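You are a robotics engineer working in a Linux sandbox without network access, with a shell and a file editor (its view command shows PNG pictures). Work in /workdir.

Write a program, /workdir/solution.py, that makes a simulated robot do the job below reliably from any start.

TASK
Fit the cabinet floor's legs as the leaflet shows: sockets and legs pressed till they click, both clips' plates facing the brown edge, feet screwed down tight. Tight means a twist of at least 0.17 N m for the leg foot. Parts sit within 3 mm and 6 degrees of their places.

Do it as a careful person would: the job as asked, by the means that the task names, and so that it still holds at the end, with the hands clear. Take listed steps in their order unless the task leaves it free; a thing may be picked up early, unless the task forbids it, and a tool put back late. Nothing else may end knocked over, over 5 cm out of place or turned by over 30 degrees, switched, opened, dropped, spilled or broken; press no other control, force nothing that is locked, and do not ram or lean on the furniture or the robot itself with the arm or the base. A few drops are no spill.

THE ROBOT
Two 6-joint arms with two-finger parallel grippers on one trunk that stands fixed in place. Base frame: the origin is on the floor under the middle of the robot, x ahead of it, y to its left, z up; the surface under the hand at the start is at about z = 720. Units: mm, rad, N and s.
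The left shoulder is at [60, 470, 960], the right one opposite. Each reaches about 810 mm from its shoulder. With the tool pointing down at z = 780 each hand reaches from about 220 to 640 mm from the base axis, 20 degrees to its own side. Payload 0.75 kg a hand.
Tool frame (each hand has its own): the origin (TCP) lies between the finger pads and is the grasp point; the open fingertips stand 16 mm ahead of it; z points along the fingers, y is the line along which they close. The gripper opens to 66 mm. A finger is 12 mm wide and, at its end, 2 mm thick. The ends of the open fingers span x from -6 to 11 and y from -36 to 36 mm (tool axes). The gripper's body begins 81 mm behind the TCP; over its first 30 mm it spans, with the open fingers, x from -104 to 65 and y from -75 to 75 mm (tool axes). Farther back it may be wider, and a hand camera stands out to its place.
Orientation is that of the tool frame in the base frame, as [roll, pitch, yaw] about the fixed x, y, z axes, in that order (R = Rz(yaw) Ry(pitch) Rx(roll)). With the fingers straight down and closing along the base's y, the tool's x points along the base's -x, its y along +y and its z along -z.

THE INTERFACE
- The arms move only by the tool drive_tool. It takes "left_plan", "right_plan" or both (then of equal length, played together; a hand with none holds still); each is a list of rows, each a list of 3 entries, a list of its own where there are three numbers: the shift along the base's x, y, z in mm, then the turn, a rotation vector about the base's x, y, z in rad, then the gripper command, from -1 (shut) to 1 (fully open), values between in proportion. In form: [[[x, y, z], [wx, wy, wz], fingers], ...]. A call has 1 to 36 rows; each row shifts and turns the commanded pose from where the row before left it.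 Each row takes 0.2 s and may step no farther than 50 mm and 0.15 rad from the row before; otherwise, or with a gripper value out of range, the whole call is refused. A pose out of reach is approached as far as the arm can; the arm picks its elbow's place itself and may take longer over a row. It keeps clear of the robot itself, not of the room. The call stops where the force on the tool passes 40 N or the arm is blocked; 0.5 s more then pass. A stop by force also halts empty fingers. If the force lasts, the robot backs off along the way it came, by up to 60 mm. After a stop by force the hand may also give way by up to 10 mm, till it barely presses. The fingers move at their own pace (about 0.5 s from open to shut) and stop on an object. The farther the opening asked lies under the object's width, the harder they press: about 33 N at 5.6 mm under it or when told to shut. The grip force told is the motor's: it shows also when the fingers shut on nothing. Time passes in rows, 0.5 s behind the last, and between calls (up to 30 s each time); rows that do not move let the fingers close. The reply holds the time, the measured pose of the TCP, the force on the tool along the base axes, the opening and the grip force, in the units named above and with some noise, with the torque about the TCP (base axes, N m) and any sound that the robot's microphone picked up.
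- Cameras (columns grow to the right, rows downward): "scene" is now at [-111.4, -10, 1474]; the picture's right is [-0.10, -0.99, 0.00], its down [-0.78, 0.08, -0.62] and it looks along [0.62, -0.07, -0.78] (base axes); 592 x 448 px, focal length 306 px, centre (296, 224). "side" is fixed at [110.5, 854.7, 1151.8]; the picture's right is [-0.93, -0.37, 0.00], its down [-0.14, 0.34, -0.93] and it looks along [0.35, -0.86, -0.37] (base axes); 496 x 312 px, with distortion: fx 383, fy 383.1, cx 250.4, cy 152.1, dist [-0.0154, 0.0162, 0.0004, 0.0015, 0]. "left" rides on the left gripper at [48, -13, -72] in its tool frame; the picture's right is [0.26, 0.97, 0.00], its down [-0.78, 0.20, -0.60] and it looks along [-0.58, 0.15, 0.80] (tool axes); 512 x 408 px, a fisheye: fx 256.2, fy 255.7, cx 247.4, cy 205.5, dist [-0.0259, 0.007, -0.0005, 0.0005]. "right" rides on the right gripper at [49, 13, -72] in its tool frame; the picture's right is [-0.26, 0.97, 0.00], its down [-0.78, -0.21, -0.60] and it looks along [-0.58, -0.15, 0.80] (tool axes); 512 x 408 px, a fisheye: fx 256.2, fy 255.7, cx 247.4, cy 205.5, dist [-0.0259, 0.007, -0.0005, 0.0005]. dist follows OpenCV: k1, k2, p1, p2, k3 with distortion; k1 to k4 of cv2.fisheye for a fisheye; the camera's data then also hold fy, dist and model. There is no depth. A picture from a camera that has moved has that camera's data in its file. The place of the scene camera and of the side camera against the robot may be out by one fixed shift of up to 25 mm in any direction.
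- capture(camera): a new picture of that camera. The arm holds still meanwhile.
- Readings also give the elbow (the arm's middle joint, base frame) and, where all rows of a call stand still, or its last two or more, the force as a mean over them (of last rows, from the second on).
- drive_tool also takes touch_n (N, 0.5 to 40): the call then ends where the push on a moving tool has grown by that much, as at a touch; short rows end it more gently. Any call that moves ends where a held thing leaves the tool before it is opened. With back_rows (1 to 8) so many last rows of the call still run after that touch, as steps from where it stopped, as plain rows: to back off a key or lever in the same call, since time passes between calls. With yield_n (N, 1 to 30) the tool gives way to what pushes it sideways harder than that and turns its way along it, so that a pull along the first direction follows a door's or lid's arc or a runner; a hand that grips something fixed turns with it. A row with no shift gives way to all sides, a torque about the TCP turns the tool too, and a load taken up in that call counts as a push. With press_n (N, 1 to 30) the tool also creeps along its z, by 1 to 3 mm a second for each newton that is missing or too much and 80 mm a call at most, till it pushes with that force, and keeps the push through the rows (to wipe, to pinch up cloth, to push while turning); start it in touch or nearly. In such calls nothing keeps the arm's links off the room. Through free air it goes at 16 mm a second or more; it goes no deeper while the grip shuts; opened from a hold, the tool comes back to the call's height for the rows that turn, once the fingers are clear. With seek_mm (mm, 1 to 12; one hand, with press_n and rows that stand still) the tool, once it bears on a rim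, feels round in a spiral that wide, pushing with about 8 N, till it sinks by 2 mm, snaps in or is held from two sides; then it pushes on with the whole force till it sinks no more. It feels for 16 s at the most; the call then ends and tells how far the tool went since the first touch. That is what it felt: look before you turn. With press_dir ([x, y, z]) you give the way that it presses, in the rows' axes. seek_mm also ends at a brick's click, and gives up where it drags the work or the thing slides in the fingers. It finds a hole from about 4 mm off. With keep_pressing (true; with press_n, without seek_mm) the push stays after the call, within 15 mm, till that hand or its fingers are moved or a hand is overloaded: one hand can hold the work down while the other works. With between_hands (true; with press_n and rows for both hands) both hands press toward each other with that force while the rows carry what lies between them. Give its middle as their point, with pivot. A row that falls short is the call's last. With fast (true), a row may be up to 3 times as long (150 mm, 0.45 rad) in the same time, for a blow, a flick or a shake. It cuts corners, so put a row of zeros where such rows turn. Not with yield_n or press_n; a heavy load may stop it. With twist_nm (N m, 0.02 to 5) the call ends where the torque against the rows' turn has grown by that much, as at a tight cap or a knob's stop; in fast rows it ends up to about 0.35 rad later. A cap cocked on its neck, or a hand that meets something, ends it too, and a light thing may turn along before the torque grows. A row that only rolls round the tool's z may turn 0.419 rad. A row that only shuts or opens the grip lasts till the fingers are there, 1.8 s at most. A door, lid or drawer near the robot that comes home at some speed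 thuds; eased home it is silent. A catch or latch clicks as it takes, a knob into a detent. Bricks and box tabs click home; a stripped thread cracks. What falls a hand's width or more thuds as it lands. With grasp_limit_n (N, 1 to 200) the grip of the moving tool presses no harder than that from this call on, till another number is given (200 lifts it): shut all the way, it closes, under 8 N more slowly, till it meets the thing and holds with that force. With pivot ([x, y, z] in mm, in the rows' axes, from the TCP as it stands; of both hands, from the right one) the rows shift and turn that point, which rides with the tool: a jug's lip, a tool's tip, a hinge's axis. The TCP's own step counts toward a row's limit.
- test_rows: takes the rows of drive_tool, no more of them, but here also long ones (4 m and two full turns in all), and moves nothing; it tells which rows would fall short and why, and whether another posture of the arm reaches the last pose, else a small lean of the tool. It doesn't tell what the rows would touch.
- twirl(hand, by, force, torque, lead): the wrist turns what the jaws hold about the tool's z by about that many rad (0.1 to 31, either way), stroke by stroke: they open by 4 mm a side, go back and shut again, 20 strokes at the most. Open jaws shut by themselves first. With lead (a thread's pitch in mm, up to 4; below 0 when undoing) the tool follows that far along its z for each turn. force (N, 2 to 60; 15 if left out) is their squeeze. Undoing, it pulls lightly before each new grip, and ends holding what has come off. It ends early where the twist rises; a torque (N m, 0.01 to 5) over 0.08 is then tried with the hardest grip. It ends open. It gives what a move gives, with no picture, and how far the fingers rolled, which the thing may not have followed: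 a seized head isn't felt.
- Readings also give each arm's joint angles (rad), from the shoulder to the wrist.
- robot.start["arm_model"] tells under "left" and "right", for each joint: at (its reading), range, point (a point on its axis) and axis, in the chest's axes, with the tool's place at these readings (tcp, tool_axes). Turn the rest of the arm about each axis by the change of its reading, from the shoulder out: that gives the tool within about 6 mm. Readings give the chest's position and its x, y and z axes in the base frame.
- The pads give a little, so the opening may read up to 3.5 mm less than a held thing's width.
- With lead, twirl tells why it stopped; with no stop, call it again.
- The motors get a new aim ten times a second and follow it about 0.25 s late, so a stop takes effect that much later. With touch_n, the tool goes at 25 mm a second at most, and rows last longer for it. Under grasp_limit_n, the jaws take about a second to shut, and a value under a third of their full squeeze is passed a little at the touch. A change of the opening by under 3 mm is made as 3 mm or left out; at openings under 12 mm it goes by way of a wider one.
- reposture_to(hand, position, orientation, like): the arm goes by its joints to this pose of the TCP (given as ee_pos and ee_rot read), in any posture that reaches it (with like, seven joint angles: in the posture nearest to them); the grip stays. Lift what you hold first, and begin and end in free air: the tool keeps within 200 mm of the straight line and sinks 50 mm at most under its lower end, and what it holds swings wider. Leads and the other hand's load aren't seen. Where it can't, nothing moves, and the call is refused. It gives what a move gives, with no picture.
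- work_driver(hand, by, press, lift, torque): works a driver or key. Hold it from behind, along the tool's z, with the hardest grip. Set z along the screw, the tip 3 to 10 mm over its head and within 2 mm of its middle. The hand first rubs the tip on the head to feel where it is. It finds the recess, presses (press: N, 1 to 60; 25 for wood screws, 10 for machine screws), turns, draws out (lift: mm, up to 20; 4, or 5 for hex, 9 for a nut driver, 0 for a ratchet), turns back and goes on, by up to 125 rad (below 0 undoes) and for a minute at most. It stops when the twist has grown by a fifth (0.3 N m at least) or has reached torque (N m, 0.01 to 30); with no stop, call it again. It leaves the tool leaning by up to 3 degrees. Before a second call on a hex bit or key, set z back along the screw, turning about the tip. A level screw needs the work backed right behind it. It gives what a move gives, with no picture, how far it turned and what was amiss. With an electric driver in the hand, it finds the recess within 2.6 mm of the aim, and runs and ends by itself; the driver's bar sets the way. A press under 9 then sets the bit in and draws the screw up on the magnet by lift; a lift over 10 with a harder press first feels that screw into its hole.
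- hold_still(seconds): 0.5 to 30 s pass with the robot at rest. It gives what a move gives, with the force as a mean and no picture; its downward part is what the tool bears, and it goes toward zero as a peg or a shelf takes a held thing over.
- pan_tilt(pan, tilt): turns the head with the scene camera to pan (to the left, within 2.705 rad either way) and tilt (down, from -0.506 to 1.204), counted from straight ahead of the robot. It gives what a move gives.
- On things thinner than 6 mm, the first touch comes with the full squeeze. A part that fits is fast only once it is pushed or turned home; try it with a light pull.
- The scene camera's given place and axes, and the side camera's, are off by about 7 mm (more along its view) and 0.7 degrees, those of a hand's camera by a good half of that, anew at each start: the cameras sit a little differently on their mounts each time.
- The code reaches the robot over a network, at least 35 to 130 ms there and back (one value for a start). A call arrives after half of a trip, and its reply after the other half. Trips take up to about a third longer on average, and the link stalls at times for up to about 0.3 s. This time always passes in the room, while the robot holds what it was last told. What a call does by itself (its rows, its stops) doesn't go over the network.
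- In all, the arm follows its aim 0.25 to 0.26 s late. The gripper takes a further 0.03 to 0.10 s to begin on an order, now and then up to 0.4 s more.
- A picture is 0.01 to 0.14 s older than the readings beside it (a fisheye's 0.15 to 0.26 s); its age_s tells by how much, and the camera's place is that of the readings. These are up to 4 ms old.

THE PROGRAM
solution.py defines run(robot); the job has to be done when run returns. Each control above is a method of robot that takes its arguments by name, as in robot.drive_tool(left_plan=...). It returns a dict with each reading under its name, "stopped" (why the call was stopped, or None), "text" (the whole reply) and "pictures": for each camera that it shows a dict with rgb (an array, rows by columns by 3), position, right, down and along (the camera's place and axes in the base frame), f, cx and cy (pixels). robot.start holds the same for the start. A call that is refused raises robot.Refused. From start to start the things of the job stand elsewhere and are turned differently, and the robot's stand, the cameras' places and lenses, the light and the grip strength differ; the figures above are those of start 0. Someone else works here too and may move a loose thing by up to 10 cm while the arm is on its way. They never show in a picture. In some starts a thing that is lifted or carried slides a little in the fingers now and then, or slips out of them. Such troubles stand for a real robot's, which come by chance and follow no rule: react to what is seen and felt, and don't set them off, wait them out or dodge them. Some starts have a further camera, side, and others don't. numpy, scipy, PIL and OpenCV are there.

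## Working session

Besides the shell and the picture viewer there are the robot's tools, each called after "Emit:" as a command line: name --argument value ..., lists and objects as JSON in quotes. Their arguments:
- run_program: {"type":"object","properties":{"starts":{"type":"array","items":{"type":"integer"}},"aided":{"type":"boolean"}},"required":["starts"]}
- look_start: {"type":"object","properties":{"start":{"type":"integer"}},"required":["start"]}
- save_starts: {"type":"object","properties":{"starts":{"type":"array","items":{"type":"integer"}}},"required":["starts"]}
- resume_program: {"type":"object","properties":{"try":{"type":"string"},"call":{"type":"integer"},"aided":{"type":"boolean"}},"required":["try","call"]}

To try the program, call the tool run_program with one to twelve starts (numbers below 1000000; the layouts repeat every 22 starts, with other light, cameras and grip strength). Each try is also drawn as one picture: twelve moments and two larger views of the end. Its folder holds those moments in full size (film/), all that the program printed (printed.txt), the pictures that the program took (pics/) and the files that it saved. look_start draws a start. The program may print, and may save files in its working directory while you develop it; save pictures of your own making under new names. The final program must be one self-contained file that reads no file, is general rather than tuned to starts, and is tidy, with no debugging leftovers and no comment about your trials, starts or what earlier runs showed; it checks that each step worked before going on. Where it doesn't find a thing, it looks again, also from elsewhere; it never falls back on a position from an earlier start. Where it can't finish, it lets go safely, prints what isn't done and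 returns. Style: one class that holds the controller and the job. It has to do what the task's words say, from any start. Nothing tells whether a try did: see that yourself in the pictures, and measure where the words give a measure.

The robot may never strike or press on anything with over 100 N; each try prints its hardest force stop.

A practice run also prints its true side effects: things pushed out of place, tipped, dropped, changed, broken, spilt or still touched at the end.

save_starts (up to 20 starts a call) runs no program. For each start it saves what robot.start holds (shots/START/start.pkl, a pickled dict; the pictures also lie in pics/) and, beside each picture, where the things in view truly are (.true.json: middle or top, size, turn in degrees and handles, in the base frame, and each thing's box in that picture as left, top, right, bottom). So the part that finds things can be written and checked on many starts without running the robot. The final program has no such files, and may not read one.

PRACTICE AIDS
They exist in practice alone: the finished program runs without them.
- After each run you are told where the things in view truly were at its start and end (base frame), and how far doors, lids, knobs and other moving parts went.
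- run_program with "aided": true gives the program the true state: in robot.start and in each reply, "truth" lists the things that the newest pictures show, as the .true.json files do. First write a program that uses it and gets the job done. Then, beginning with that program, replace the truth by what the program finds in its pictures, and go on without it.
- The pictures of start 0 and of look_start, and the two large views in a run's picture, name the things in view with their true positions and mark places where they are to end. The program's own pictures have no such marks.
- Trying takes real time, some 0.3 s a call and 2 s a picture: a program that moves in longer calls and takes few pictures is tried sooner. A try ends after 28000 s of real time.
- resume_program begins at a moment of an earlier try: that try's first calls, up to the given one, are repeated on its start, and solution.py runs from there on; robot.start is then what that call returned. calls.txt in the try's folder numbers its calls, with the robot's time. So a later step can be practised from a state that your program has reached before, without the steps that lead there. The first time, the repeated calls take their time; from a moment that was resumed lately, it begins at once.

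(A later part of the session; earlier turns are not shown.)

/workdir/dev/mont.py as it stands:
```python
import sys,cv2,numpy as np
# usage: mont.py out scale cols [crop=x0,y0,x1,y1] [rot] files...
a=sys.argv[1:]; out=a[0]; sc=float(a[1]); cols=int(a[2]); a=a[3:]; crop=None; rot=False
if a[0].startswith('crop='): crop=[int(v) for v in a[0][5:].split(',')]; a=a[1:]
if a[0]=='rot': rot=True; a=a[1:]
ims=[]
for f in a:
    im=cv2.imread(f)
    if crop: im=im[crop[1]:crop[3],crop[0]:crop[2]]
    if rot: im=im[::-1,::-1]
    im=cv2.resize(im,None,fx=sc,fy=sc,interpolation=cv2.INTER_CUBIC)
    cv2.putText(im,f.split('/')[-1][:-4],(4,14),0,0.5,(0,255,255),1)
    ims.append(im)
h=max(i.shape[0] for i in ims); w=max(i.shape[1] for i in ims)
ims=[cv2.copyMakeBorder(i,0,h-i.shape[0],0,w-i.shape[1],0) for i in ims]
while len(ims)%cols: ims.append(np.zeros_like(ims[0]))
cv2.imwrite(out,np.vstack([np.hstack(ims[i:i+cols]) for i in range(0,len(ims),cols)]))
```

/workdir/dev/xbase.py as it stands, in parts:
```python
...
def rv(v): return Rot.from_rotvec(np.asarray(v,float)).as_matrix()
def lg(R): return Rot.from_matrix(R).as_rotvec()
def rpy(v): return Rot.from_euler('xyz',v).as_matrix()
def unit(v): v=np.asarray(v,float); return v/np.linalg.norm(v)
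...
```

Emit:
run_program --starts '[0,2,4]' --aided true

```text
start 0: the program ran to its end; ended at 167 s after 141 calls; force stops 0; side effects: none; picture: runs/003_start0/film.png
truly, at the start (base frame, mm): toe-kick clip middle [315.0, 182.0, 739.0], turned -64.0 degrees; toe-kick clip middle [267.0, -167.0, 727.0], turned 21.0 degrees; leg socket middle [612.0, 342.0, 749.0], turned 64.0 degrees; cabinet leg middle [341.0, 298.0, 748.0], turned -57.0 degrees; leg foot middle [378.0, 418.0, 735.0], turned -96.0 degrees; leg socket middle [287.0, -300.0, 743.0], turned 0.0 degrees; cabinet leg middle [413.0, -451.0, 748.0], turned 105.0 degrees; leg foot middle [634.0, -378.0, 735.0], turned 40.0 degrees; leg socket middle [472.0, 421.0, 737.0], turned 3.0 degrees; cabinet leg middle [466.0, 287.0, 748.0], turned 14.0 degrees; leg foot middle [590.0, 215.0, 747.0], turned 115.0 degrees; leg socket middle [364.0, -547.0, 737.0], turned -56.0 degrees; cabinet leg middle [507.0, -601.0, 736.0], turned -139.0 degrees; leg foot middle [451.0, -306.0, 747.0], turned 155.0 degrees; cabinet floor middle [460.0, -60.0, 741.0], turned -90.0 degrees; cabinet legs kit board middle [460.0, -60.0, 734.0], turned -90.0 degrees
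truly, at the end (base frame, mm): toe-kick clip middle [315.0, 182.0, 739.0], turned -64.0 degrees; toe-kick clip middle [267.0, -167.0, 727.0], turned 21.0 degrees; leg socket middle [612.0, 342.0, 749.0], turned 64.0 degrees; cabinet leg middle [341.0, 298.0, 748.0], turned -57.0 degrees; leg foot middle [378.0, 418.0, 735.0], turned -96.0 degrees; leg socket middle [287.0, -300.0, 743.0], turned 0.0 degrees; cabinet leg middle [413.0, -451.0, 748.0], turned 105.0 degrees; leg foot middle [634.0, -378.0, 735.0], turned 40.0 degrees; leg socket middle [472.0, 421.0, 737.0], turned 3.0 degrees; cabinet leg middle [466.0, 287.0, 748.0], turned 14.0 degrees; leg foot middle [590.0, 215.0, 747.0], turned 115.0 degrees; leg socket middle [364.0, -547.0, 737.0], turned -56.0 degrees; cabinet leg middle [507.0, -601.0, 736.0], turned -139.0 degrees; leg foot middle [451.0, -306.0, 747.0], turned 155.0 degrees
, -0.7] None t 98.1
81 right go [ 350.37 -156.48  823.81] err [-2.27 -1.32 -2.61] [-1.03  0.02  0.05] F [2.2, 1.3, -1.3] None t 101.1
84 right go [334.3  -56.39 954.67] err [-1.7  -3.61 -0.97] [ 0.37  0.43 -1.18] F [-2.9, -2.8, -0.5] None t 104.5
87 right go [465.94 -56.35 834.93] err [-1.84 -3.75 -1.43] [ 0.52  0.87 -0.46] F [-4.1, -4.1, 0.0] None t 107.4
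90 right go [ 430.33 -164.75  873.67] err [-1.33 -0.75 -9.17] [-0.66  1.11 -0.48] F [3.9, 1.5, -0.9] None t 110.1
93 right go [368.05 -74.46 957.56] err [-2.55 -1.84 -0.86] [-0.27 -0.37  0.31] F [-3.0, -3.4, -0.2] None t 113.3
96 right go [445.2  -51.63 820.26] err [-3.1  -3.97 -3.36] [-0.34  0.04 -0.33] F [-2.9, -3.0, 0.2] None t 116.2
99 right go [ 433.74 -241.36  850.08] err [-2.94 -0.64 -5.38] [ 0.15  1.53 -0.25] F [2.1, 1.3, -1.8] None t 119.7
102 right go [ 373.83 -163.5   888.33] err [-2.03 -2.3  -5.13] [-0.34  0.39 -0.06] F [2.2, 1.9, -1.5] None t 123.4
105 right go [ 470.14 -109.46  946.9 ] err [-4.04  0.36 -3.3 ] [ 0.26  0.05 -0.29] F [-3.6, -3.1, -1.0] None t 126.0
108 right go [ 361.39 -161.3   866.44] err [-0.59 -0.3  -4.34] [-0.89  0.33 -0.76] F [1.6, 1.8, -1.3] None t 129.1
111 right go [ 358.91 -150.48  875.91] err [-2.81 -5.32 -4.31] [ 0.18  1.35 -0.22] F [-0.6, 0.2, -1.6] None t 133.8
114 right go [ 366.7  -128.34  891.5 ] err [-3.7  -3.46 -1.1 ] [-0.43 -0.75  0.32] F [-2.0, -2.1, -0.3] None t 138.0
117 right go [ 503.85 -212.82  934.96] err [-4.55 -2.18 -1.96] [ 0.14  1.22 -0.2 ] F [-3.1, -1.6, -1.1] None t 142.3
120 right go [ 348.09 -159.15  905.92] err [-1.99 -0.55 -7.02] [-0.38  0.78 -0.16] F [1.7, 2.2, 0.3] None t 145.4
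123 right go [ 369.02 -120.52  891.26] err [-4.52 -1.78 -1.06] [0.59 0.17 0.07] F [-3.0, -1.8, -0.5] None t 147.6
126 right go [426.   -79.47 851.43] err [-4.2  -0.53  0.67] [0.26 0.95 0.  ] F [-1.0, -0.5, 0.4] None t 151.4
129 right go [ 354.69 -179.    896.05] err [ 0.41  0.1  -4.15] [-0.05  0.53  0.31] F [2.2, 3.1, -0.8] None t 154.5
132 right go [ 401.   -111.95  954.43] err [-2.3  -3.05 -1.73] [ 0.35  1.07 -0.69] F [-3.1, -2.1, -0.8] None t 156.9
135 right go [ 545. -190.  925.] err [-2.4  0.7  2.2] [0.56 0.05 0.41] F [0.8, 1.0, 1.1] None t 160.6
137 right go [ 560. -150.  880.] err [-4.3 -3.9 -3.4] [-0.06  0.1  -0.03] F [-4.2, -2.2, -0.5] None t 161.8
139 right go [ 500. -100.  860.] err [ -5.2  -1.2 -16.1] [-0.83  1.06  0.18] F [4.0, 3.6, -0.7] None t 163.2
141 right go [ 300. -450. 1000.] err [0.7 1.2 1.2] [ 0.21 -0.57  0.09] F [1.4, 0.6, 1.3] None t 166.9

start 2: the program ran to its end; ended at 175 s after 141 calls; force stops 0; side effects: none; picture: runs/003_start2/film.png
truly, at the start (base frame, mm): toe-kick clip middle [377.0, 473.0, 727.0], turned -44.0 degrees; toe-kick clip middle [692.0, -287.0, 734.0], turned -11.0 degrees; leg socket middle [496.0, 244.0, 749.0], turned 116.0 degrees; cabinet leg middle [501.0, 315.0, 748.0], turned 38.0 degrees; leg foot middle [353.0, 324.0, 747.0], turned -175.0 degrees; leg socket middle [365.0, -250.0, 749.0], turned 164.0 degrees; cabinet leg middle [465.0, -243.0, 748.0], turned 112.0 degrees; leg foot middle [349.0, -468.0, 735.0], turned -173.0 degrees; leg socket middle [377.0, 240.0, 749.0], turned 98.0 degrees; cabinet leg middle [647.0, 244.0, 748.0], turned -105.0 degrees; leg foot middle [576.0, 452.0, 737.0], turned -158.0 degrees; leg socket middle [580.0, -262.0, 751.0], turned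 149.0 degrees; cabinet leg middle [618.0, -499.0, 736.0], turned 7.0 degrees; leg foot middle [645.0, -412.0, 747.0], turned 130.0 degrees; cabinet floor middle [510.0, -10.0, 741.0], turned -90.0 degrees; cabinet legs kit board middle [510.0, -10.0, 734.0], turned -90.0 degrees
truly, at the end (base frame, mm): toe-kick clip middle [377.0, 473.0, 727.0], turned -44.0 degrees; toe-kick clip middle [692.0, -287.0, 734.0], turned -11.0 degrees; leg socket middle [496.0, 244.0, 749.0], turned 116.0 degrees; cabinet leg middle [501.0, 315.0, 748.0], turned 38.0 degrees; leg foot middle [353.0, 324.0, 747.0], turned -175.0 degrees; leg socket middle [365.0, -250.0, 749.0], turned 164.0 degrees; cabinet leg middle [465.0, -243.0, 748.0], turned 112.0 degrees; leg foot middle [349.0, -468.0, 735.0], turned -173.0 degrees; leg socket middle [377.0, 240.0, 749.0], turned 98.0 degrees; cabinet leg middle [647.0, 244.0, 748.0], turned -105.0 degrees; leg foot middle [576.0, 452.0, 737.0], turned -158.0 degrees; leg socket middle [580.0, -262.0, 751.0], turned 149.0 degrees; cabinet leg middle [618.0, -499.0, 736.0], turned 7.0 degrees; leg foot middle [645.0, -412.0, 747.0], turned 130.0 degrees
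1.5, -1.1] None t 101.1
81 right go [391.75  -3.04 841.71] err [-0.55 -3.06  0.89] [-0.73 -0.33  0.29] F [-1.6, -2.9, 0.8] None t 105.3
84 right go [ 428.92 -134.09  930.82] err [-1.22  0.19 -9.02] [-0.68  2.72  0.06] F [3.0, 3.6, -0.4] None t 110.4
87 right go [ 447.73 -145.77  884.77] err [-0.53 -2.53  1.43] [ 0.02  1.41 -0.39] F [-2.5, -3.0, -1.1] None t 112.5
90 right go [ 389.3  -196.9   931.91] err [-0.3  -1.1  -2.31] [-0.22  0.29 -0.29] F [2.3, 1.0, -0.1] None t 117.5
93 right go [459.55 -99.86 904.85] err [-3.85 -1.34 -1.25] [ 0.54  0.11 -0.58] F [-1.7, -2.2, -0.4] None t 120.2
96 right go [ 443.6  -125.83  874.15] err [ 0.7  -0.87  1.95] [-0.01  1.94 -0.67] F [1.1, 0.8, 0.6] None t 125.2
99 right go [ 526.5  -106.67  850.98] err [-0.4  -4.13 -0.78] [-0.37  1.74 -0.44] F [-3.7, -3.0, 0.2] None t 127.5
102 right go [496.32 -59.69 916.71] err [-2.22 -1.61 -6.71] [0.2  1.54 0.18] F [-2.7, -2.8, -1.0] None t 131.0
105 right go [452.21 -77.76 956.12] err [ -0.81  -1.14 -16.92] [-0.72  2.05 -0.4 ] F [2.3, 2.0, -0.7] None t 133.3
108 right go [ 388.91 -160.36  875.99] err [-2.81 -0.84 -5.19] [-0.44  1.13  0.12] F [2.4, 1.7, -1.2] None t 136.6
111 right go [ 455.67 -108.19  930.  ] err [-4.87 -2.01  0.6 ] [-0.04  1.83  0.46] F [-2.9, -2.2, 0.9] None t 141.1
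114 right go [415.52 -16.02 869.06] err [-0.52 -1.88  0.04] [0.24 0.76 0.15] F [-3.3, -3.7, -0.1] None t 144.4
117 right go [ 492.8  -190.72  943.23] err [-0.3  -0.58 -9.83] [-0.79  1.26 -0.35] F [4.7, 1.4, -1.0] None t 148.9
120 right go [ 431.98 -185.18  813.03] err [-2.68  1.08  2.97] [ 0.69  1.16 -0.4 ] F [0.9, 1.3, 0.3] None t 153.0
123 right go [ 445.35 -210.66  841.12] err [-4.55 -0.84 -0.22] [ 0.29  1.56 -0.12] F [-2.5, -2.3, -0.4] None t 155.7
126 right go [384.6  -32.   922.42] err [-2.8  -0.7   0.78] [0.56 0.23 0.05] F [-2.8, -3.6, -0.2] None t 159.1
129 right go [514.3  -79.76 823.08] err [-1.4  -0.94  2.52] [ 0.46  1.4  -0.23] F [-1.4, 0.6, 0.9] None t 162.7
132 right go [ 437.62 -163.4   890.79] err [-2.12  0.9  -7.59] [-0.35  1.69 -0.02] F [3.4, 3.1, -0.7] None t 165.4
135 right go [ 545. -190.  925.] err [ -5.2  -1.4 -11.6] [-0.17  2.05  0.3 ] F [-0.3, 0.8, -0.6] None t 168.9
137 right go [ 560. -150.  880.] err [-2.5 -2.4  0.2] [0.62 0.31 0.25] F [-3.9, -2.9, -0.2] None t 170.1
139 right go [ 500. -100.  860.] err [ -3.5  -2.1 -14.6] [-0.43  1.49  0.22] F [3.7, 3.7, -0.7] None t 171.3
141 right go [ 300. -450. 1000.] err [1.3 2.7 4.4] [ 1.01 -0.17 -0.2 ] F [1.9, 1.1, -0.4] None t 175.1

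start 4: the program ran to its end; ended at 166 s after 141 calls; force stops 0; side effects: none; picture: runs/003_start4/film.png
truly, at the start (base frame, mm): toe-kick clip middle [636.0, 295.0, 736.0], turned 70.0 degrees; toe-kick clip middle [498.0, -261.0, 739.0], turned 44.0 degrees; leg socket middle [424.0, 337.0, 749.0], turned 172.0 degrees; cabinet leg middle [613.0, 427.0, 748.0], turned -1.0 degrees; leg foot middle [547.0, 496.0, 735.0], turned 133.0 degrees; leg socket middle [422.0, -385.0, 749.0], turned -179.0 degrees; cabinet leg middle [307.0, -392.0, 748.0], turned -173.0 degrees; leg foot middle [612.0, -425.0, 735.0], turned 146.0 degrees; leg socket middle [545.0, 295.0, 751.0], turned -90.0 degrees; cabinet leg middle [576.0, 364.0, 748.0], turned 117.0 degrees; leg foot middle [302.0, 479.0, 747.0], turned -62.0 degrees; leg socket middle [643.0, -230.0, 741.0], turned -36.0 degrees; cabinet leg middle [389.0, -277.0, 748.0], turned 78.0 degrees; leg foot middle [526.0, -398.0, 747.0], turned 39.0 degrees; cabinet floor middle [460.0, 40.0, 741.0], turned -90.0 degrees; cabinet legs kit board middle [460.0, 40.0, 734.0], turned -90.0 degrees
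truly, at the end (base frame, mm): toe-kick clip middle [636.0, 295.0, 736.0], turned 70.0 degrees; toe-kick clip middle [498.0, -261.0, 739.0], turned 44.0 degrees; leg socket middle [424.0, 337.0, 749.0], turned 172.0 degrees; cabinet leg middle [613.0, 427.0, 748.0], turned -1.0 degrees; leg foot middle [547.0, 496.0, 735.0], turned 133.0 degrees; leg socket middle [422.0, -385.0, 749.0], turned -179.0 degrees; cabinet leg middle [307.0, -392.0, 748.0], turned -173.0 degrees; leg foot middle [612.0, -425.0, 735.0], turned 146.0 degrees; leg socket middle [545.0, 295.0, 751.0], turned -90.0 degrees; cabinet leg middle [576.0, 364.0, 748.0], turned 117.0 degrees; leg foot middle [302.0, 479.0, 747.0], turned -62.0 degrees; leg socket middle [643.0, -230.0, 741.0], turned -36.0 degrees; cabinet leg middle [389.0, -277.0, 748.0], turned 78.0 degrees; leg foot middle [526.0, -398.0, 747.0], turned 39.0 degrees
 0.24 0.02] F [-2.9, -4.2, 0.5] None t 93.5
81 right go [437.91  -5.09 849.65] err [ -4.81  -2.81 -16.85] [-1.25  2.62 -0.21] F [3.2, 6.1, -1.3] None t 97.7
84 right go [399.42  55.04 822.28] err [-2.22 -2.44 -1.78] [-0.11  0.97  0.34] F [-2.1, -4.1, -0.4] None t 100.9
87 right go [399.61 -24.8  941.17] err [ -1.71  -1.9  -15.27] [-1.27  0.27  0.51] F [1.6, 1.2, -0.1] None t 104.6
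90 right go [ 450.66 -113.22  834.56] err [-4.16 -0.08 -0.66] [-0.41  2.35 -0.09] F [1.2, 1.8, 0.9] None t 110.0
93 right go [379.88 -77.58 893.61] err [-2.88 -0.42 -7.41] [-0.28  1.81  0.63] F [2.1, 2.6, -0.8] None t 113.3
96 right go [430.89 -95.08 847.5 ] err [-5.39 -0.82  0.9 ] [-0.13  2.02 -0.3 ] F [-2.3, -2.8, 0.5] None t 116.6
99 right go [342.31  40.01 850.77] err [ -4.31  -4.61 -14.17] [-0.99  1.1   0.21] F [2.9, 2.6, -1.5] None t 121.0
102 right go [ 380.97 -146.12  921.89] err [-3.77  1.82 -3.79] [-0.49  2.4  -0.  ] F [2.1, 1.3, -0.3] None t 124.9
105 right go [362.01 -96.74 839.51] err [-3.41 -2.36  3.39] [0.29 1.07 0.03] F [-0.8, -0.2, 0.7] None t 128.2
108 right go [424.   -59.76 891.17] err [-2.6  -2.84  1.23] [ 0.08 -0.06  0.02] F [-2.6, -3.0, 0.5] None t 131.2
111 right go [442.16 -64.61 815.54] err [-2.16  1.51  4.86] [ 0.46  1.86 -0.65] F [0.4, -0.2, 1.1] None t 135.7
114 right go [393.6  -75.83 874.15] err [ -3.9   -1.97 -13.25] [-2.05  2.63 -0.24] F [0.6, 1.4, -2.5] None t 138.8
117 right go [476.5  -56.67 850.98] err [-1.   -2.43  1.22] [-0.84  2.   -0.06] F [-3.3, -4.3, -0.7] None t 141.1
120 right go [446.32  -9.69 916.71] err [-3.62  0.09  0.39] [0.38 1.38 0.37] F [-3.1, -3.8, -0.1] None t 144.7
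123 right go [402.21 -27.76 956.12] err [ -0.01   0.16 -17.22] [-1.11  2.37 -0.74] F [0.5, 1.1, -0.8] None t 147.0
126 right go [ 338.91 -110.36  875.99] err [-3.71  0.56 -3.09] [-0.22  0.72  0.38] F [1.9, 2.7, -1.6] None t 150.3
129 right go [422.42  -5.18 868.71] err [-4.02 -0.62  0.39] [0.28 0.66 0.74] F [-2.1, -3.8, 0.2] None t 153.1
132 right go [405.67 -58.19 930.  ] err [-1.57 -0.41 -9.1 ] [-0.21  1.77 -0.44] F [-1.2, -1.5, -1.6] None t 156.2
135 right go [ 545. -190.  925.] err [ -2.8  -0.1 -10. ] [0.08 1.59 0.46] F [2.4, 2.4, -0.1] None t 159.6
137 right go [ 560. -150.  880.] err [-4.6 -0.6 -0.2] [0.37 0.41 0.12] F [-3.3, -2.7, -0.4] None t 160.9
139 right go [ 500. -100.  860.] err [ -4.7   0.  -13.9] [-0.33  1.34  0.23] F [3.7, 2.8, -0.9] None t 162.1
141 right go [ 300. -450. 1000.] err [1.3 3.8 5.8] [ 0.72  0.11 -0.21] F [1.5, 0.1, 0.4] None t 165.8
```

```bash
cd /workdir; P=runs/003_start0/pics; ls $P | grep png | tail -4;  python3 dev/mont.py tmp/a.png 3.6 1 crop=100,150,400,408 rot $P/$(ls $P | grep png | tail -3 | head -1); P=runs/003_start4/pics; python3 dev/mont.py tmp/b.png 3.6 1 crop=100,150,400,408 rot $P/$(ls $P | grep png | tail -2 | head -1)
```

```text
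157_right.png
160_right.png
162_right.png
164_right.png
```

View /workdir/tmp/a.png

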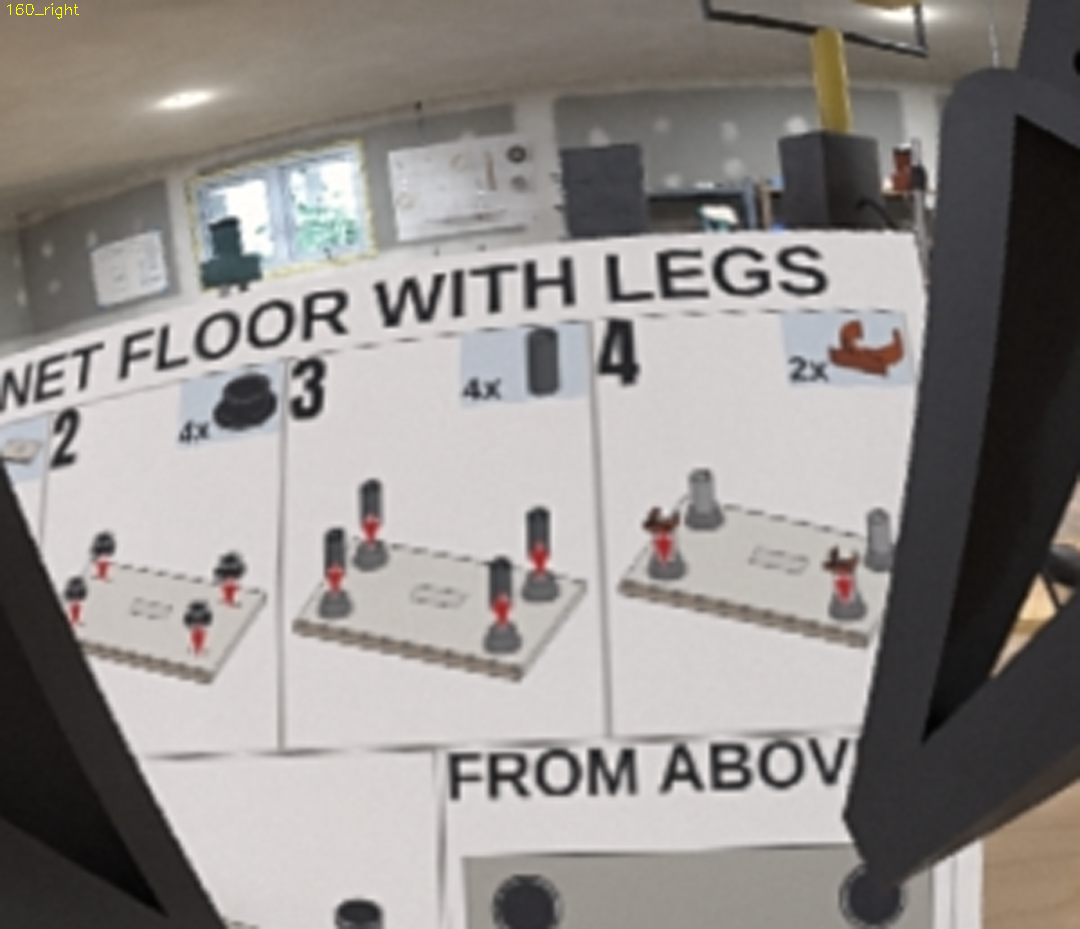

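View /workdir/tmp/b.png

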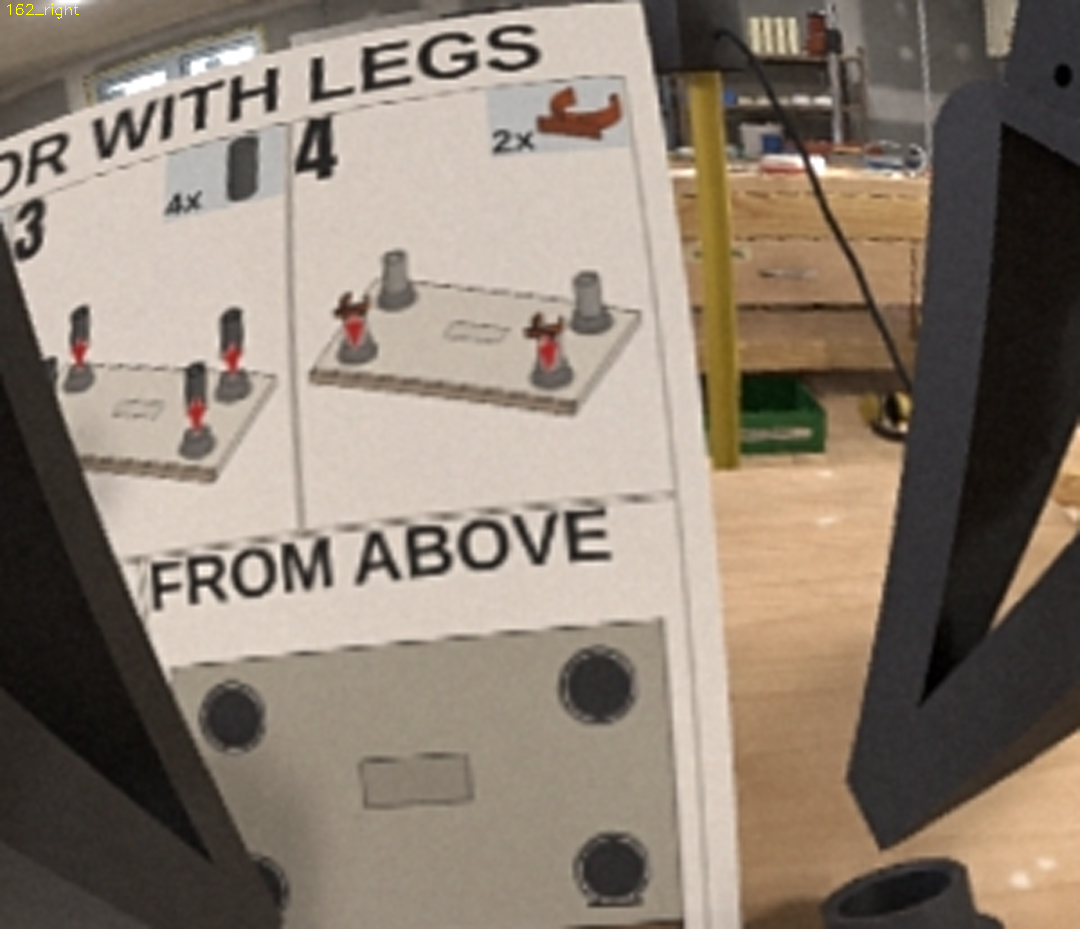

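```bash
cd /workdir/dev; cat > xvis.py <<'EOF'
exec(open('/workdir/dev/xbase.py').read())
from scipy.optimize import least_squares
class Cam:
    def __init__(s,pic):
        s.rgb=pic['rgb']; s.p=np.array(pic['position'],float)
        M=np.column_stack([pic['right'],pic['down'],pic['along']]); u,_,vt=np.linalg.svd(M); s.R=u@vt
        s.f=np.array([pic['f'],pic.get('fy',pic['f'])]); s.c=np.array([pic['cx'],pic['cy']])
        s.fish=pic.get('model')=='fisheye'; s.k=np.array(pic.get('dist',[0,0,0,0]),float)
    def proj(s,P,p=None,R=None):
        X=(np.asarray(P,float)-(s.p if p is None else p))@(s.R if R is None else R)
        r=np.hypot(X[...,0],X[...,1])+1e-9
        if s.fish:
            t=np.arctan2(r,X[...,2]); t2=t*t; k=s.k
            d=t*(1+t2*(k[0]+t2*(k[1]+t2*(k[2]+t2*k[3]))))
        else: d=r/np.maximum(X[...,2],1e-3)
        return X[...,:2]*(d/r)[...,None]*s.f+s.c
    def ray(s,uv):
        m=(np.asarray(uv,float)-s.c)/s.f; d=np.linalg.norm(m,axis=-1)+1e-9
        if s.fish:
            t=d.copy(); k=s.k
            for _ in range(6):
                t2=t*t; t=d/(1+t2*(k[0]+t2*(k[1]+t2*(k[2]+t2*k[3]))))
        else: t=np.arctan(d)
        v=np.concatenate([m*(np.sin(t)/d)[...,None],np.cos(t)[...,None]],-1)
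        return v@s.R.T
    def hit(s,uv,z):
        d=s.ray(uv); return s.p+d*((z-s.p[2])/d[...,2])[...,None]
def load(run):
    return pickle.load(open(f'/workdir/runs/{run}/log.pkl','rb'))
def samp(img,uv):
    sh=uv.shape[:-1]; u=uv.reshape(-1,sh[-1],2).astype(np.float32) if len(sh)>1 else uv[None].astype(np.float32)
    o=cv2.remap(img,u[...,0],u[...,1],cv2.INTER_LINEAR,borderMode=cv2.BORDER_REPLICATE)
    return o.reshape(sh+img.shape[2:])
EOF
python3 - <<'EOF'
exec(open('/workdir/dev/xvis.py').read())
c=np.array([(452,654),(936,617),(881,409),(462,437)],np.float32)
w=np.array([(-113,190),(-113,-190),(117,-190),(117,190)],np.float32)
H=cv2.getPerspectiveTransform(c,w)
print(cv2.perspectiveTransform(np.array([[(496,602),(536,599),(843,575),(882,572),(499,472),(815,450),(851,447)]],np.float32),H))
# camera-in-tool constants and overlay with reading pose
ims=[]
for run in ('003_start0','003_start2','003_start4'):
    L=load(run); fl=np.array([t for t in L[0][2]['truth'] if t['name']=='cabinet floor'][0]['centre'])
    k=0
    for i,(n,kw,o) in enumerate(L):
        if n=='capture':
            h=kw['camera']; cam=Cam(o['pictures'][h]); r=L[i-1][2]
            P=np.array(r[h+'_ee_pos']); Q=rpy(r[h+'_ee_rot'])
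            k+=1
            if k in (1,2,24,25): print(run,h,(cam.p-P)@Q,(Q.T@cam.R).round(4).tolist())
            if k in (1,2,24):
                im=cam.rgb[...,::-1].copy()
                t=np.linspace(0,1,40)[:,None]
                pts=np.vstack([w[j]*(1-t)+w[(j+1)%4]*t for j in range(4)]+[[(a*75,b*y) for a in(1,-1) for b in (1,-1) for y in (124,156)]])
                for u in cam.proj(np.c_[pts+fl[:2],np.full(len(pts),750)]): cv2.circle(im,(int(u[0]),int(u[1])),1,(0,0,255),-1)
                ims.append(im)
cv2.imwrite('/workdir/tmp/a.png',np.vstack([np.hstack(ims[i:i+3]) for i in (0,3,6)]))
EOF
```

```text
[[[ -66.82  156.85]
  [ -66.8   124.96]
  [ -65.6  -123.78]
  [ -65.5  -155.89]
  [  72.02  156.39]
  [  72.44 -122.26]
  [  73.07 -154.63]]]
003_start0 left [ 49.24 -13.06 -71.8 ] [[0.2566, -0.7764, -0.5756], [0.9665, 0.2067, 0.1521], [0.0009, -0.5953, 0.8035]]
003_start0 left [ 48.72 -11.57 -71.84] [[0.2561, -0.7762, -0.5762], [0.9666, 0.2055, 0.1528], [-0.0002, -0.5961, 0.8029]]
003_start0 right [ 49.08  12.61 -72.49] [[-0.2558, -0.776, -0.5765], [0.9667, -0.2052, -0.1527], [0.0002, -0.5964, 0.8027]]
003_start0 right [ 48.81  12.55 -72.12] [[-0.2555, -0.7758, -0.5769], [0.9668, -0.2043, -0.1534], [0.0011, -0.597, 0.8023]]
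003_start2 left [ 49.46 -13.51 -71.78] [[0.255, -0.7769, -0.5757], [0.9669, 0.2047, 0.152], [-0.0003, -0.5955, 0.8034]]
003_start2 left [ 49.07 -13.71 -72.12] [[0.2556, -0.7763, -0.5763], [0.9668, 0.2061, 0.1512], [0.0014, -0.5958, 0.8031]]
003_start2 right [ 48.63  12.66 -72.43] [[-0.2576, -0.7753, -0.5766], [0.9663, -0.2078, -0.1523], [-0.0017, -0.5964, 0.8027]]
003_start2 right [ 48.93  12.39 -72.43] [[-0.258, -0.7756, -0.5761], [0.9661, -0.2073, -0.1536], [-0.0002, -0.5962, 0.8028]]
003_start4 left [ 48.88 -13.62 -71.87] [[0.2552, -0.7763, -0.5764], [0.9669, 0.2045, 0.1526], [-0.0006, -0.5963, 0.8028]]
003_start4 left [ 48.39 -13.74 -72.01] [[0.2548, -0.7758, -0.5772], [0.967, 0.2044, 0.1522], [-0.0001, -0.5969, 0.8023]]
003_start4 right [ 48.78  12.77 -72.3 ] [[-0.257, -0.7755, -0.5767], [0.9664, -0.2059, -0.1539], [0.0006, -0.5969, 0.8023]]
003_start4 right [ 48.26  12.13 -72.71] [[-0.2557, -0.7751, -0.5778], [0.9668, -0.2057, -0.1519], [-0.0011, -0.5974, 0.8019]]
```

View /workdir/tmp/a.png

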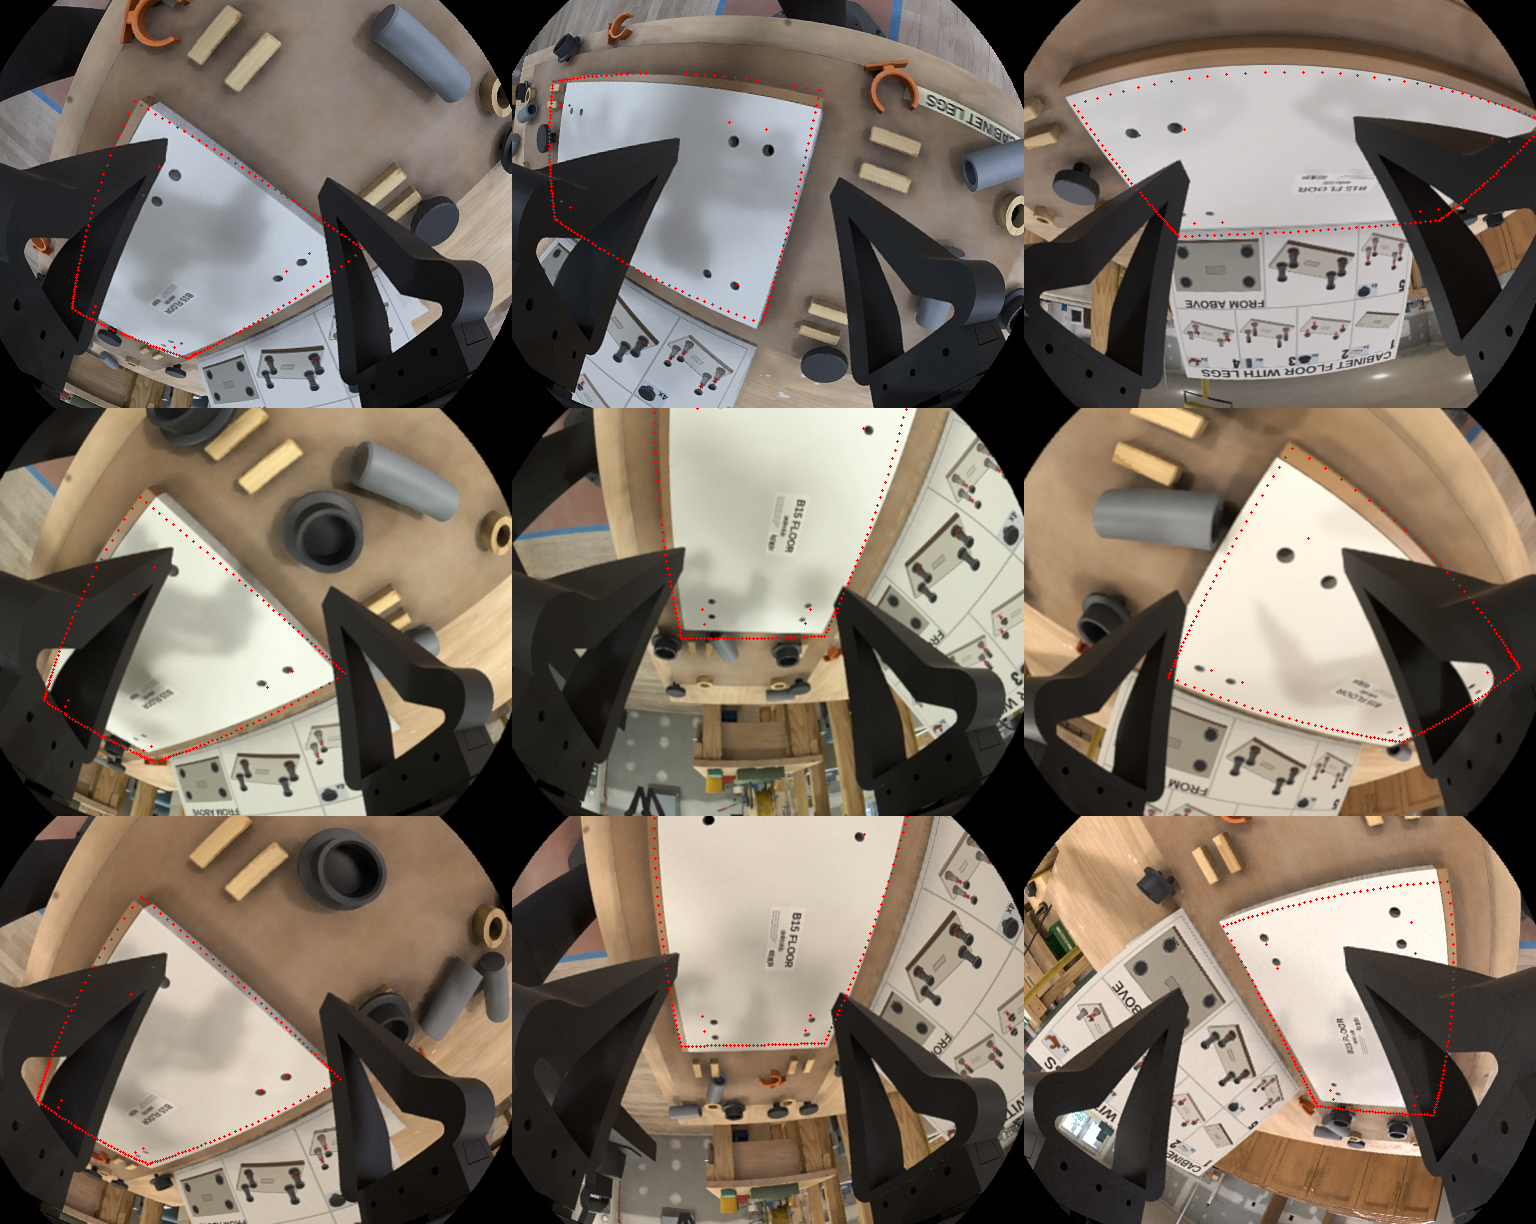

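```bash
cd /workdir/dev; cat >> xvis.py <<'EOF'
def floor_model(hx=115.,hy=190.,ox=70.,oy=140.,sp=16.,r=5.):
    P=[];T=[];K=[]
    for k,(a,b) in enumerate((((-hx,hy),(-hx,-hy)),((-hx,-hy),(hx,-hy)),((hx,-hy),(hx,hy)),((hx,hy),(-hx,hy)))):
        a=np.array(a);b=np.array(b); n=int(np.linalg.norm(b-a)/6); d=unit(b-a)
        for t in (np.arange(n)+.5)/n: P.append([*(a+(b-a)*t),0]); T.append([d[1],-d[0],0]); K.append(k)
    k=4
    for a in (-1,1):
        for b in (1,-1):
            for c in (-1,1):
                for t in np.arange(12)*np.pi/6:
                    d=np.array([np.cos(t),np.sin(t),0]); P.append(np.array([a*ox,b*oy+c*sp,0])+r*d); T.append(-d); K.append(k)
                k+=1
    return np.array(P),np.array(T),np.array(K)
def normals(cam,P,N,p,R):
    t=np.cross(N,[0,0,1.]); u=cam.proj(P,p,R); a=cam.proj(P+.3*t,p,R)-u; b=cam.proj(P+.3*N,p,R)-u
    n=np.c_[a[:,1],-a[:,0]]; n/=np.linalg.norm(n,axis=1)[:,None]+1e-9; n*=np.sign((n*b).sum(1))[:,None]
    return u,n
def fit_floor(cam,org,p,R,geom={},reaches=(18,10,5,3,2)):
    P,N,K=floor_model(**geom); P=P+org
    B=cv2.GaussianBlur(cam.rgb[...,2].astype(np.float32),(0,0),0.6)
    p0,R0=p.copy(),R.copy()
    for reach in reaches:
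        u,n=normals(cam,P,N,p,R)
        ok=(np.linalg.norm(u-cam.c,axis=1)<265)&(u>4).all(1)&(u<[507,403]).all(1)
        if reach>6: ok&=K<4
        s=np.arange(-reach-2,reach+2.01,.5)
        v=samp(B,u[:,None]+s[None,:,None]*n[:,None])
        g=v[:,:-4]-v[:,4:]; g2=g*(v[:,:-4]>0.55*np.percentile(v[ok].max(1),75))
        g2=g2*np.where(K[:,None]<4,v[:,4:]>0.28*v[:,:-4],1)
        j=np.clip(g2.argmax(1),1,g.shape[1]-2); i=np.arange(len(P))
        a,b,c=g[i,j-1],g[i,j],g[i,j+1]
        off=s[2:-2][j]+.5*np.clip(.5*(a-c)/np.minimum(a-2*b+c,-1e-3),-1,1)
        ok&=(g2[i,j]>20)&(b>=a)&(b>=c)
        tgt=u+off[:,None]*n
        def res(x):
            e=((cam.proj(P[ok],p0+x[:3],rv(x[3:]/200)@R0)-tgt[ok])*n[ok]).sum(1)
            return np.r_[e,x/40]
        x=least_squares(res,np.r_[p-p0,lg(R@R0.T)*200],loss='cauchy',f_scale=max(.4,reach/6))
        p,R=p0+x.x[:3],rv(x.x[3:]/200)@R0; e=x.fun[:-6]
    good=np.abs(e)<1; idx=np.where(ok)[0][good]
    cov=np.linalg.inv(x.jac.T@x.jac)*.3**2
    return p,R,dict(idx=idx,tgt=tgt[idx],n=n[idx],rms=np.sqrt(np.mean(e[good]**2)),K=K[idx],sd=np.sqrt(np.diag(cov)))
EOF
cat > cal1.py <<'EOF'
exec(open('/workdir/dev/xvis.py').read())
out=[];ims=[]
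for run in ('003_start0','003_start2','003_start4'):
    L=load(run); fl=np.array([t for t in L[0][2]['truth'] if t['name']=='cabinet floor'][0]['centre'])
    org=np.array([fl[0]+2,fl[1],750.])
    for i,(n,kw,o) in enumerate(L):
        if n=='capture':
            h=kw['camera']; cam=Cam(o['pictures'][h]); r=L[i-1][2]
            p,R,I=fit_floor(cam,org,cam.p,cam.R)
            nh=sum((I['K']==k).sum()>=7 for k in range(4,12))
            out.append(dict(run=run,h=h,cam=cam,p=p,R=R,I=I,org=org,r=r,nh=nh,i=i))
pickle.dump(out,open('/workdir/tmp/cal.pkl','wb'))
for d in out[:47:2]: print(d['run'],d['h'],d['p']-d['cam'].p,np.degrees(lg(d['R']@d['cam'].R.T)),len(d['I']['idx']),d['nh'],round(d['I']['rms'],2),d['I']['sd'][:3])
print([d['nh'] for d in out])
# geometry
G=[d for d in out if d['nh']>=4][::2]
def res(x):
    P,_,_=floor_model(115,190,*x[:4]); P=P.copy(); _,N,K=floor_model(); 
    for k in range(4): P[K==k]+=N[K==k]*x[4+k]
    e=[]
    for j,d in enumerate(G):
        y=x[8+6*j:14+6*j]; I=d['I']
        e.append(((d['cam'].proj(P[I['idx']]+d['org'],d['p']+y[:3],rv(y[3:]/200)@d['R'])-I['tgt'])*I['n']).sum(1))
    return np.r_[np.concatenate(e),(x[5]+x[7])*30]
s=least_squares(res,np.r_[70,140,16,5,0,0,0,0,np.zeros(6*len(G))],max_nfev=5); print(s.x[:8],np.sqrt(np.mean(s.fun**2)))
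EOF
time python3 cal1.py
```

```text
003_start0 left [-5.34 -4.12  9.04] [0.19 3.22 4.23] 128 2 0.31 [0.61 0.2  0.47]
003_start0 left [ 1.68 16.23  8.98] [-0.37  4.21  1.59] 176 3 0.24 [0.6  0.63 0.23]
003_start0 left [ 7.38  2.15 15.94] [0.37 5.44 1.6 ] 170 5 0.4 [1.44 0.43 0.35]
003_start0 left [ 0.17  0.23 11.56] [0.47 3.63 2.59] 142 3 0.39 [0.6  0.1  0.38]
003_start0 left [-0.93 13.43  5.92] [0.21 3.8  3.03] 134 2 0.21 [0.32 0.94 0.5 ]
003_start0 left [-7.35 -0.17  8.91] [0.32 3.26 3.45] 171 4 0.38 [0.4  0.27 0.62]
003_start0 left [-8.48  4.39  7.2 ] [-0.2   2.87  1.67] 222 6 0.37 [0.5  0.63 0.55]
003_start0 left [-1.31 14.18  4.77] [0.3  3.61 3.54] 157 4 0.26 [0.26 0.58 0.23]
003_start0 left [-0.57 -6.81 14.28] [-0.81  3.22  2.59] 147 2 0.36 [0.4  0.2  0.92]
003_start0 left [3.84 5.83 7.28] [-0.11  4.    1.32] 196 4 0.36 [0.31 0.12 0.15]
003_start0 left [-5.43  3.48  5.32] [-0.16  2.94  3.4 ] 171 3 0.32 [0.16 0.17 0.32]
003_start0 right [-6.12  2.69 -4.58] [-0.91 -3.46  0.48] 153 4 0.39 [0.31 0.43 0.17]
003_start0 right [-6.4  -0.08 -7.1 ] [-0.45 -3.32  0.9 ] 167 2 0.32 [0.23 0.43 0.3 ]
003_start0 right [  8.87 -32.48 -21.85] [ 4.39 -0.43  3.06] 89 1 0.31 [0.14 0.41 0.48]
003_start0 right [2.17 4.97 1.38] [-0.38 -1.01  0.69] 117 2 0.31 [0.87 0.62 0.25]
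003_start0 right [-6.73 -0.85 -5.8 ] [-0.41 -3.32  0.85] 188 5 0.36 [0.33 0.76 0.25]
003_start0 right [-3.1  10.4   1.94] [-1.05 -1.48  0.95] 208 7 0.4 [0.28 0.08 0.29]
003_start0 right [-0.76  1.16 -3.53] [-0.14 -2.76  1.16] 135 4 0.36 [0.63 0.93 0.18]
003_start0 right [-4.98 13.79  1.38] [-0.29 -1.66  1.41] 210 6 0.4 [0.15 0.42 0.32]
003_start0 right [ 0.11 13.32  6.54] [-1.66 -0.83  0.48] 187 5 0.31 [0.53 0.24 0.21]
003_start0 right [-3.08  5.11 -5.35] [-0.33 -2.75  1.05] 167 4 0.39 [0.32 0.43 0.55]
003_start0 right [-4.07 10.03 -2.91] [-0.57 -2.21  0.98] 205 6 0.43 [0.2  0.35 0.44]
003_start0 right [-1.6   6.38  0.3 ] [-1.26 -2.12  1.87] 110 2 0.18 [1.46 0.84 0.91]
003_start0 right [ 5.95  5.36 -0.72] [-0.48 -1.92  1.08] 91 2 0.25 [0.58 0.56 0.32]
[np.int64(2), np.int64(4), np.int64(3), np.int64(0), np.int64(5), np.int64(6), np.int64(3), np.int64(0), np.int64(2), np.int64(2), np.int64(4), np.int64(5), np.int64(6), np.int64(4), np.int64(4), np.int64(3), np.int64(2), np.int64(4), np.int64(4), np.int64(2), np.int64(3), np.int64(5), np.int64(4), np.int64(0), np.int64(2), np.int64(4), np.int64(1), np.int64(6), np.int64(2), np.int64(1), np.int64(5), np.int64(0), np.int64(7), np.int64(6), np.int64(4), np.int64(0), np.int64(6), np.int64(6), np.int64(5), np.int64(5), np.int64(4), np.int64(4), np.int64(6), np.int64(4), np.int64(2), np.int64(4), np.int64(2), np.int64(3), np.int64(4), np.int64(4), np.int64(5), np.int64(4), np.int64(4), np.int64(5), np.int64(3), np.int64(6), np.int64(4), np.int64(4), np.int64(7), np.int64(2), np.int64(4), np.int64(4), np.int64(2), np.int64(5), np.int64(3), np.int64(6), np.int64(2), np.int64(1), np.int64(5), np.int64(4), np.int64(8), np.int64(0), np.int64(8), np.int64(4), np.int64(6), np.int64(5), np.int64(6), np.int64(6), np.int64(2), np.int64(4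), np.int64(1), np.int64(5), np.int64(6), np.int64(4), np.int64(6), np.int64(4), np.int64(6), np.int64(4), np.int64(4), np.int64(4), np.int64(5), np.int64(4), np.int64(4), np.int64(2), np.int64(4), np.int64(4), np.int64(4), np.int64(4), np.int64(4), np.int64(8), np.int64(5), np.int64(6), np.int64(3), np.int64(2), np.int64(5), np.int64(0), np.int64(0), np.int64(4), np.int64(4), np.int64(6), np.int64(4), np.int64(4), np.int64(6), np.int64(8), np.int64(2), np.int64(2), np.int64(2), np.int64(6), np.int64(3), np.int64(4), np.int64(3), np.int64(2), np.int64(5), np.int64(6), np.int64(6), np.int64(5), np.int64(4), np.int64(8), np.int64(5), np.int64(6), np.int64(5), np.int64(6), np.int64(4), np.int64(2), np.int64(6), np.int64(4), np.int64(3), np.int64(5), np.int64(2), np.int64(2), np.int64(0)]
[ 68.43 139.71  16.01   4.77  -2.54  -0.05  -2.23   0.05] 0.20036831813205214
real	0m12.833s
user	0m13.994s
sys	0m0.444s
```

```bash
cd /workdir/dev; cat > cal2.py <<'EOF'
exec(open('/workdir/dev/xvis.py').read())
out=pickle.load(open('/workdir/tmp/cal.pkl','rb'))
geom=dict(hx=112.7,hy=190,ox=68.4,oy=139.7,sp=16,r=4.8)
for d in out:
    d['p'],d['R'],d['I']=fit_floor(d['cam'],d['org'],d['p'],d['R'],geom,reaches=(12,6,3,2,2)); d['nh']=sum((d['I']['K']==k).sum()>=7 for k in range(4,12))
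pickle.dump(out,open('/workdir/tmp/cal2.pkl','wb'))
P0,N,K=floor_model(**geom)
for sub in (0,1):
  G=[d for d in out if d['nh']>=5][sub::2]
  def res(x):
    P=P0.copy()
    for k in range(4): P[K==k]+=N[K==k]*x[k]
    for k in range(8): P[K==k+4,:2]+=x[4+2*k:6+2*k]
    P[K>=4]-=N[K>=4]*x[20]
    e=[]
    for j,d in enumerate(G):
        y=x[21+6*j:27+6*j]; I=d['I']
        e.append(((d['cam'].proj(P[I['idx']]+d['org'],d['p']+y[:3],rv(y[3:]/200)@d['R'])-I['tgt'])*I['n']).sum(1))
    return np.r_[np.concatenate(e),x[1]*100,x[3]*100,(x[0]-x[2])*100]
  s=least_squares(res,np.zeros(21+6*len(G)),max_nfev=4); print(len(G),s.x[:4],s.x[4:20].reshape(8,2).T,s.x[20],np.sqrt(np.mean(s.fun**2)))
ims=[]
for d in [d for d in out if d['nh']>=5 and d['p'][0]>d['org'][0]-125 and d['p'][2]<960][:4]:
    xs,ys=np.meshgrid(np.arange(-135,-55,.25),np.arange(100,205,.25)*(1 if d['h']=='left' else -1))
    uv=d['cam'].proj(np.stack([xs,ys,0*xs],-1)+d['org'],d['p'],d['R']); im=samp(d['cam'].rgb,uv)[...,::-1].copy()
    for k in range(0,320,20): im[:10,k]=(0,0,255)
    ims.append(im); print(d['p']-d['org'])
cv2.imwrite('/workdir/tmp/a.png',np.hstack(ims))
EOF
time python3 cal2.py
```

```text
49 [-0.44  0.   -0.44  0.  ] [[ 0.02  0.03  0.1   0.08 -0.46 -0.41 -0.41 -0.41]
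 [-0.1  -0.13 -0.03 -0.   -0.06 -0.03 -0.06 -0.06]] 0.0005273967282560209 0.19298681911350118
48 [-0.44  0.   -0.45  0.  ] [[ 0.02  0.02  0.11  0.09 -0.44 -0.43 -0.49 -0.46]
 [-0.07 -0.05 -0.05 -0.06  0.11  0.13 -0.14 -0.17]] 0.018828262843053455 0.1943001407415935
[-85.18 213.52 204.79]
[-73.72 139.59 147.8 ]
[-89.96  94.25 141.06]
[-29.21 157.37 163.26]
real	0m10.177s
user	0m12.078s
sys	0m0.424s
```

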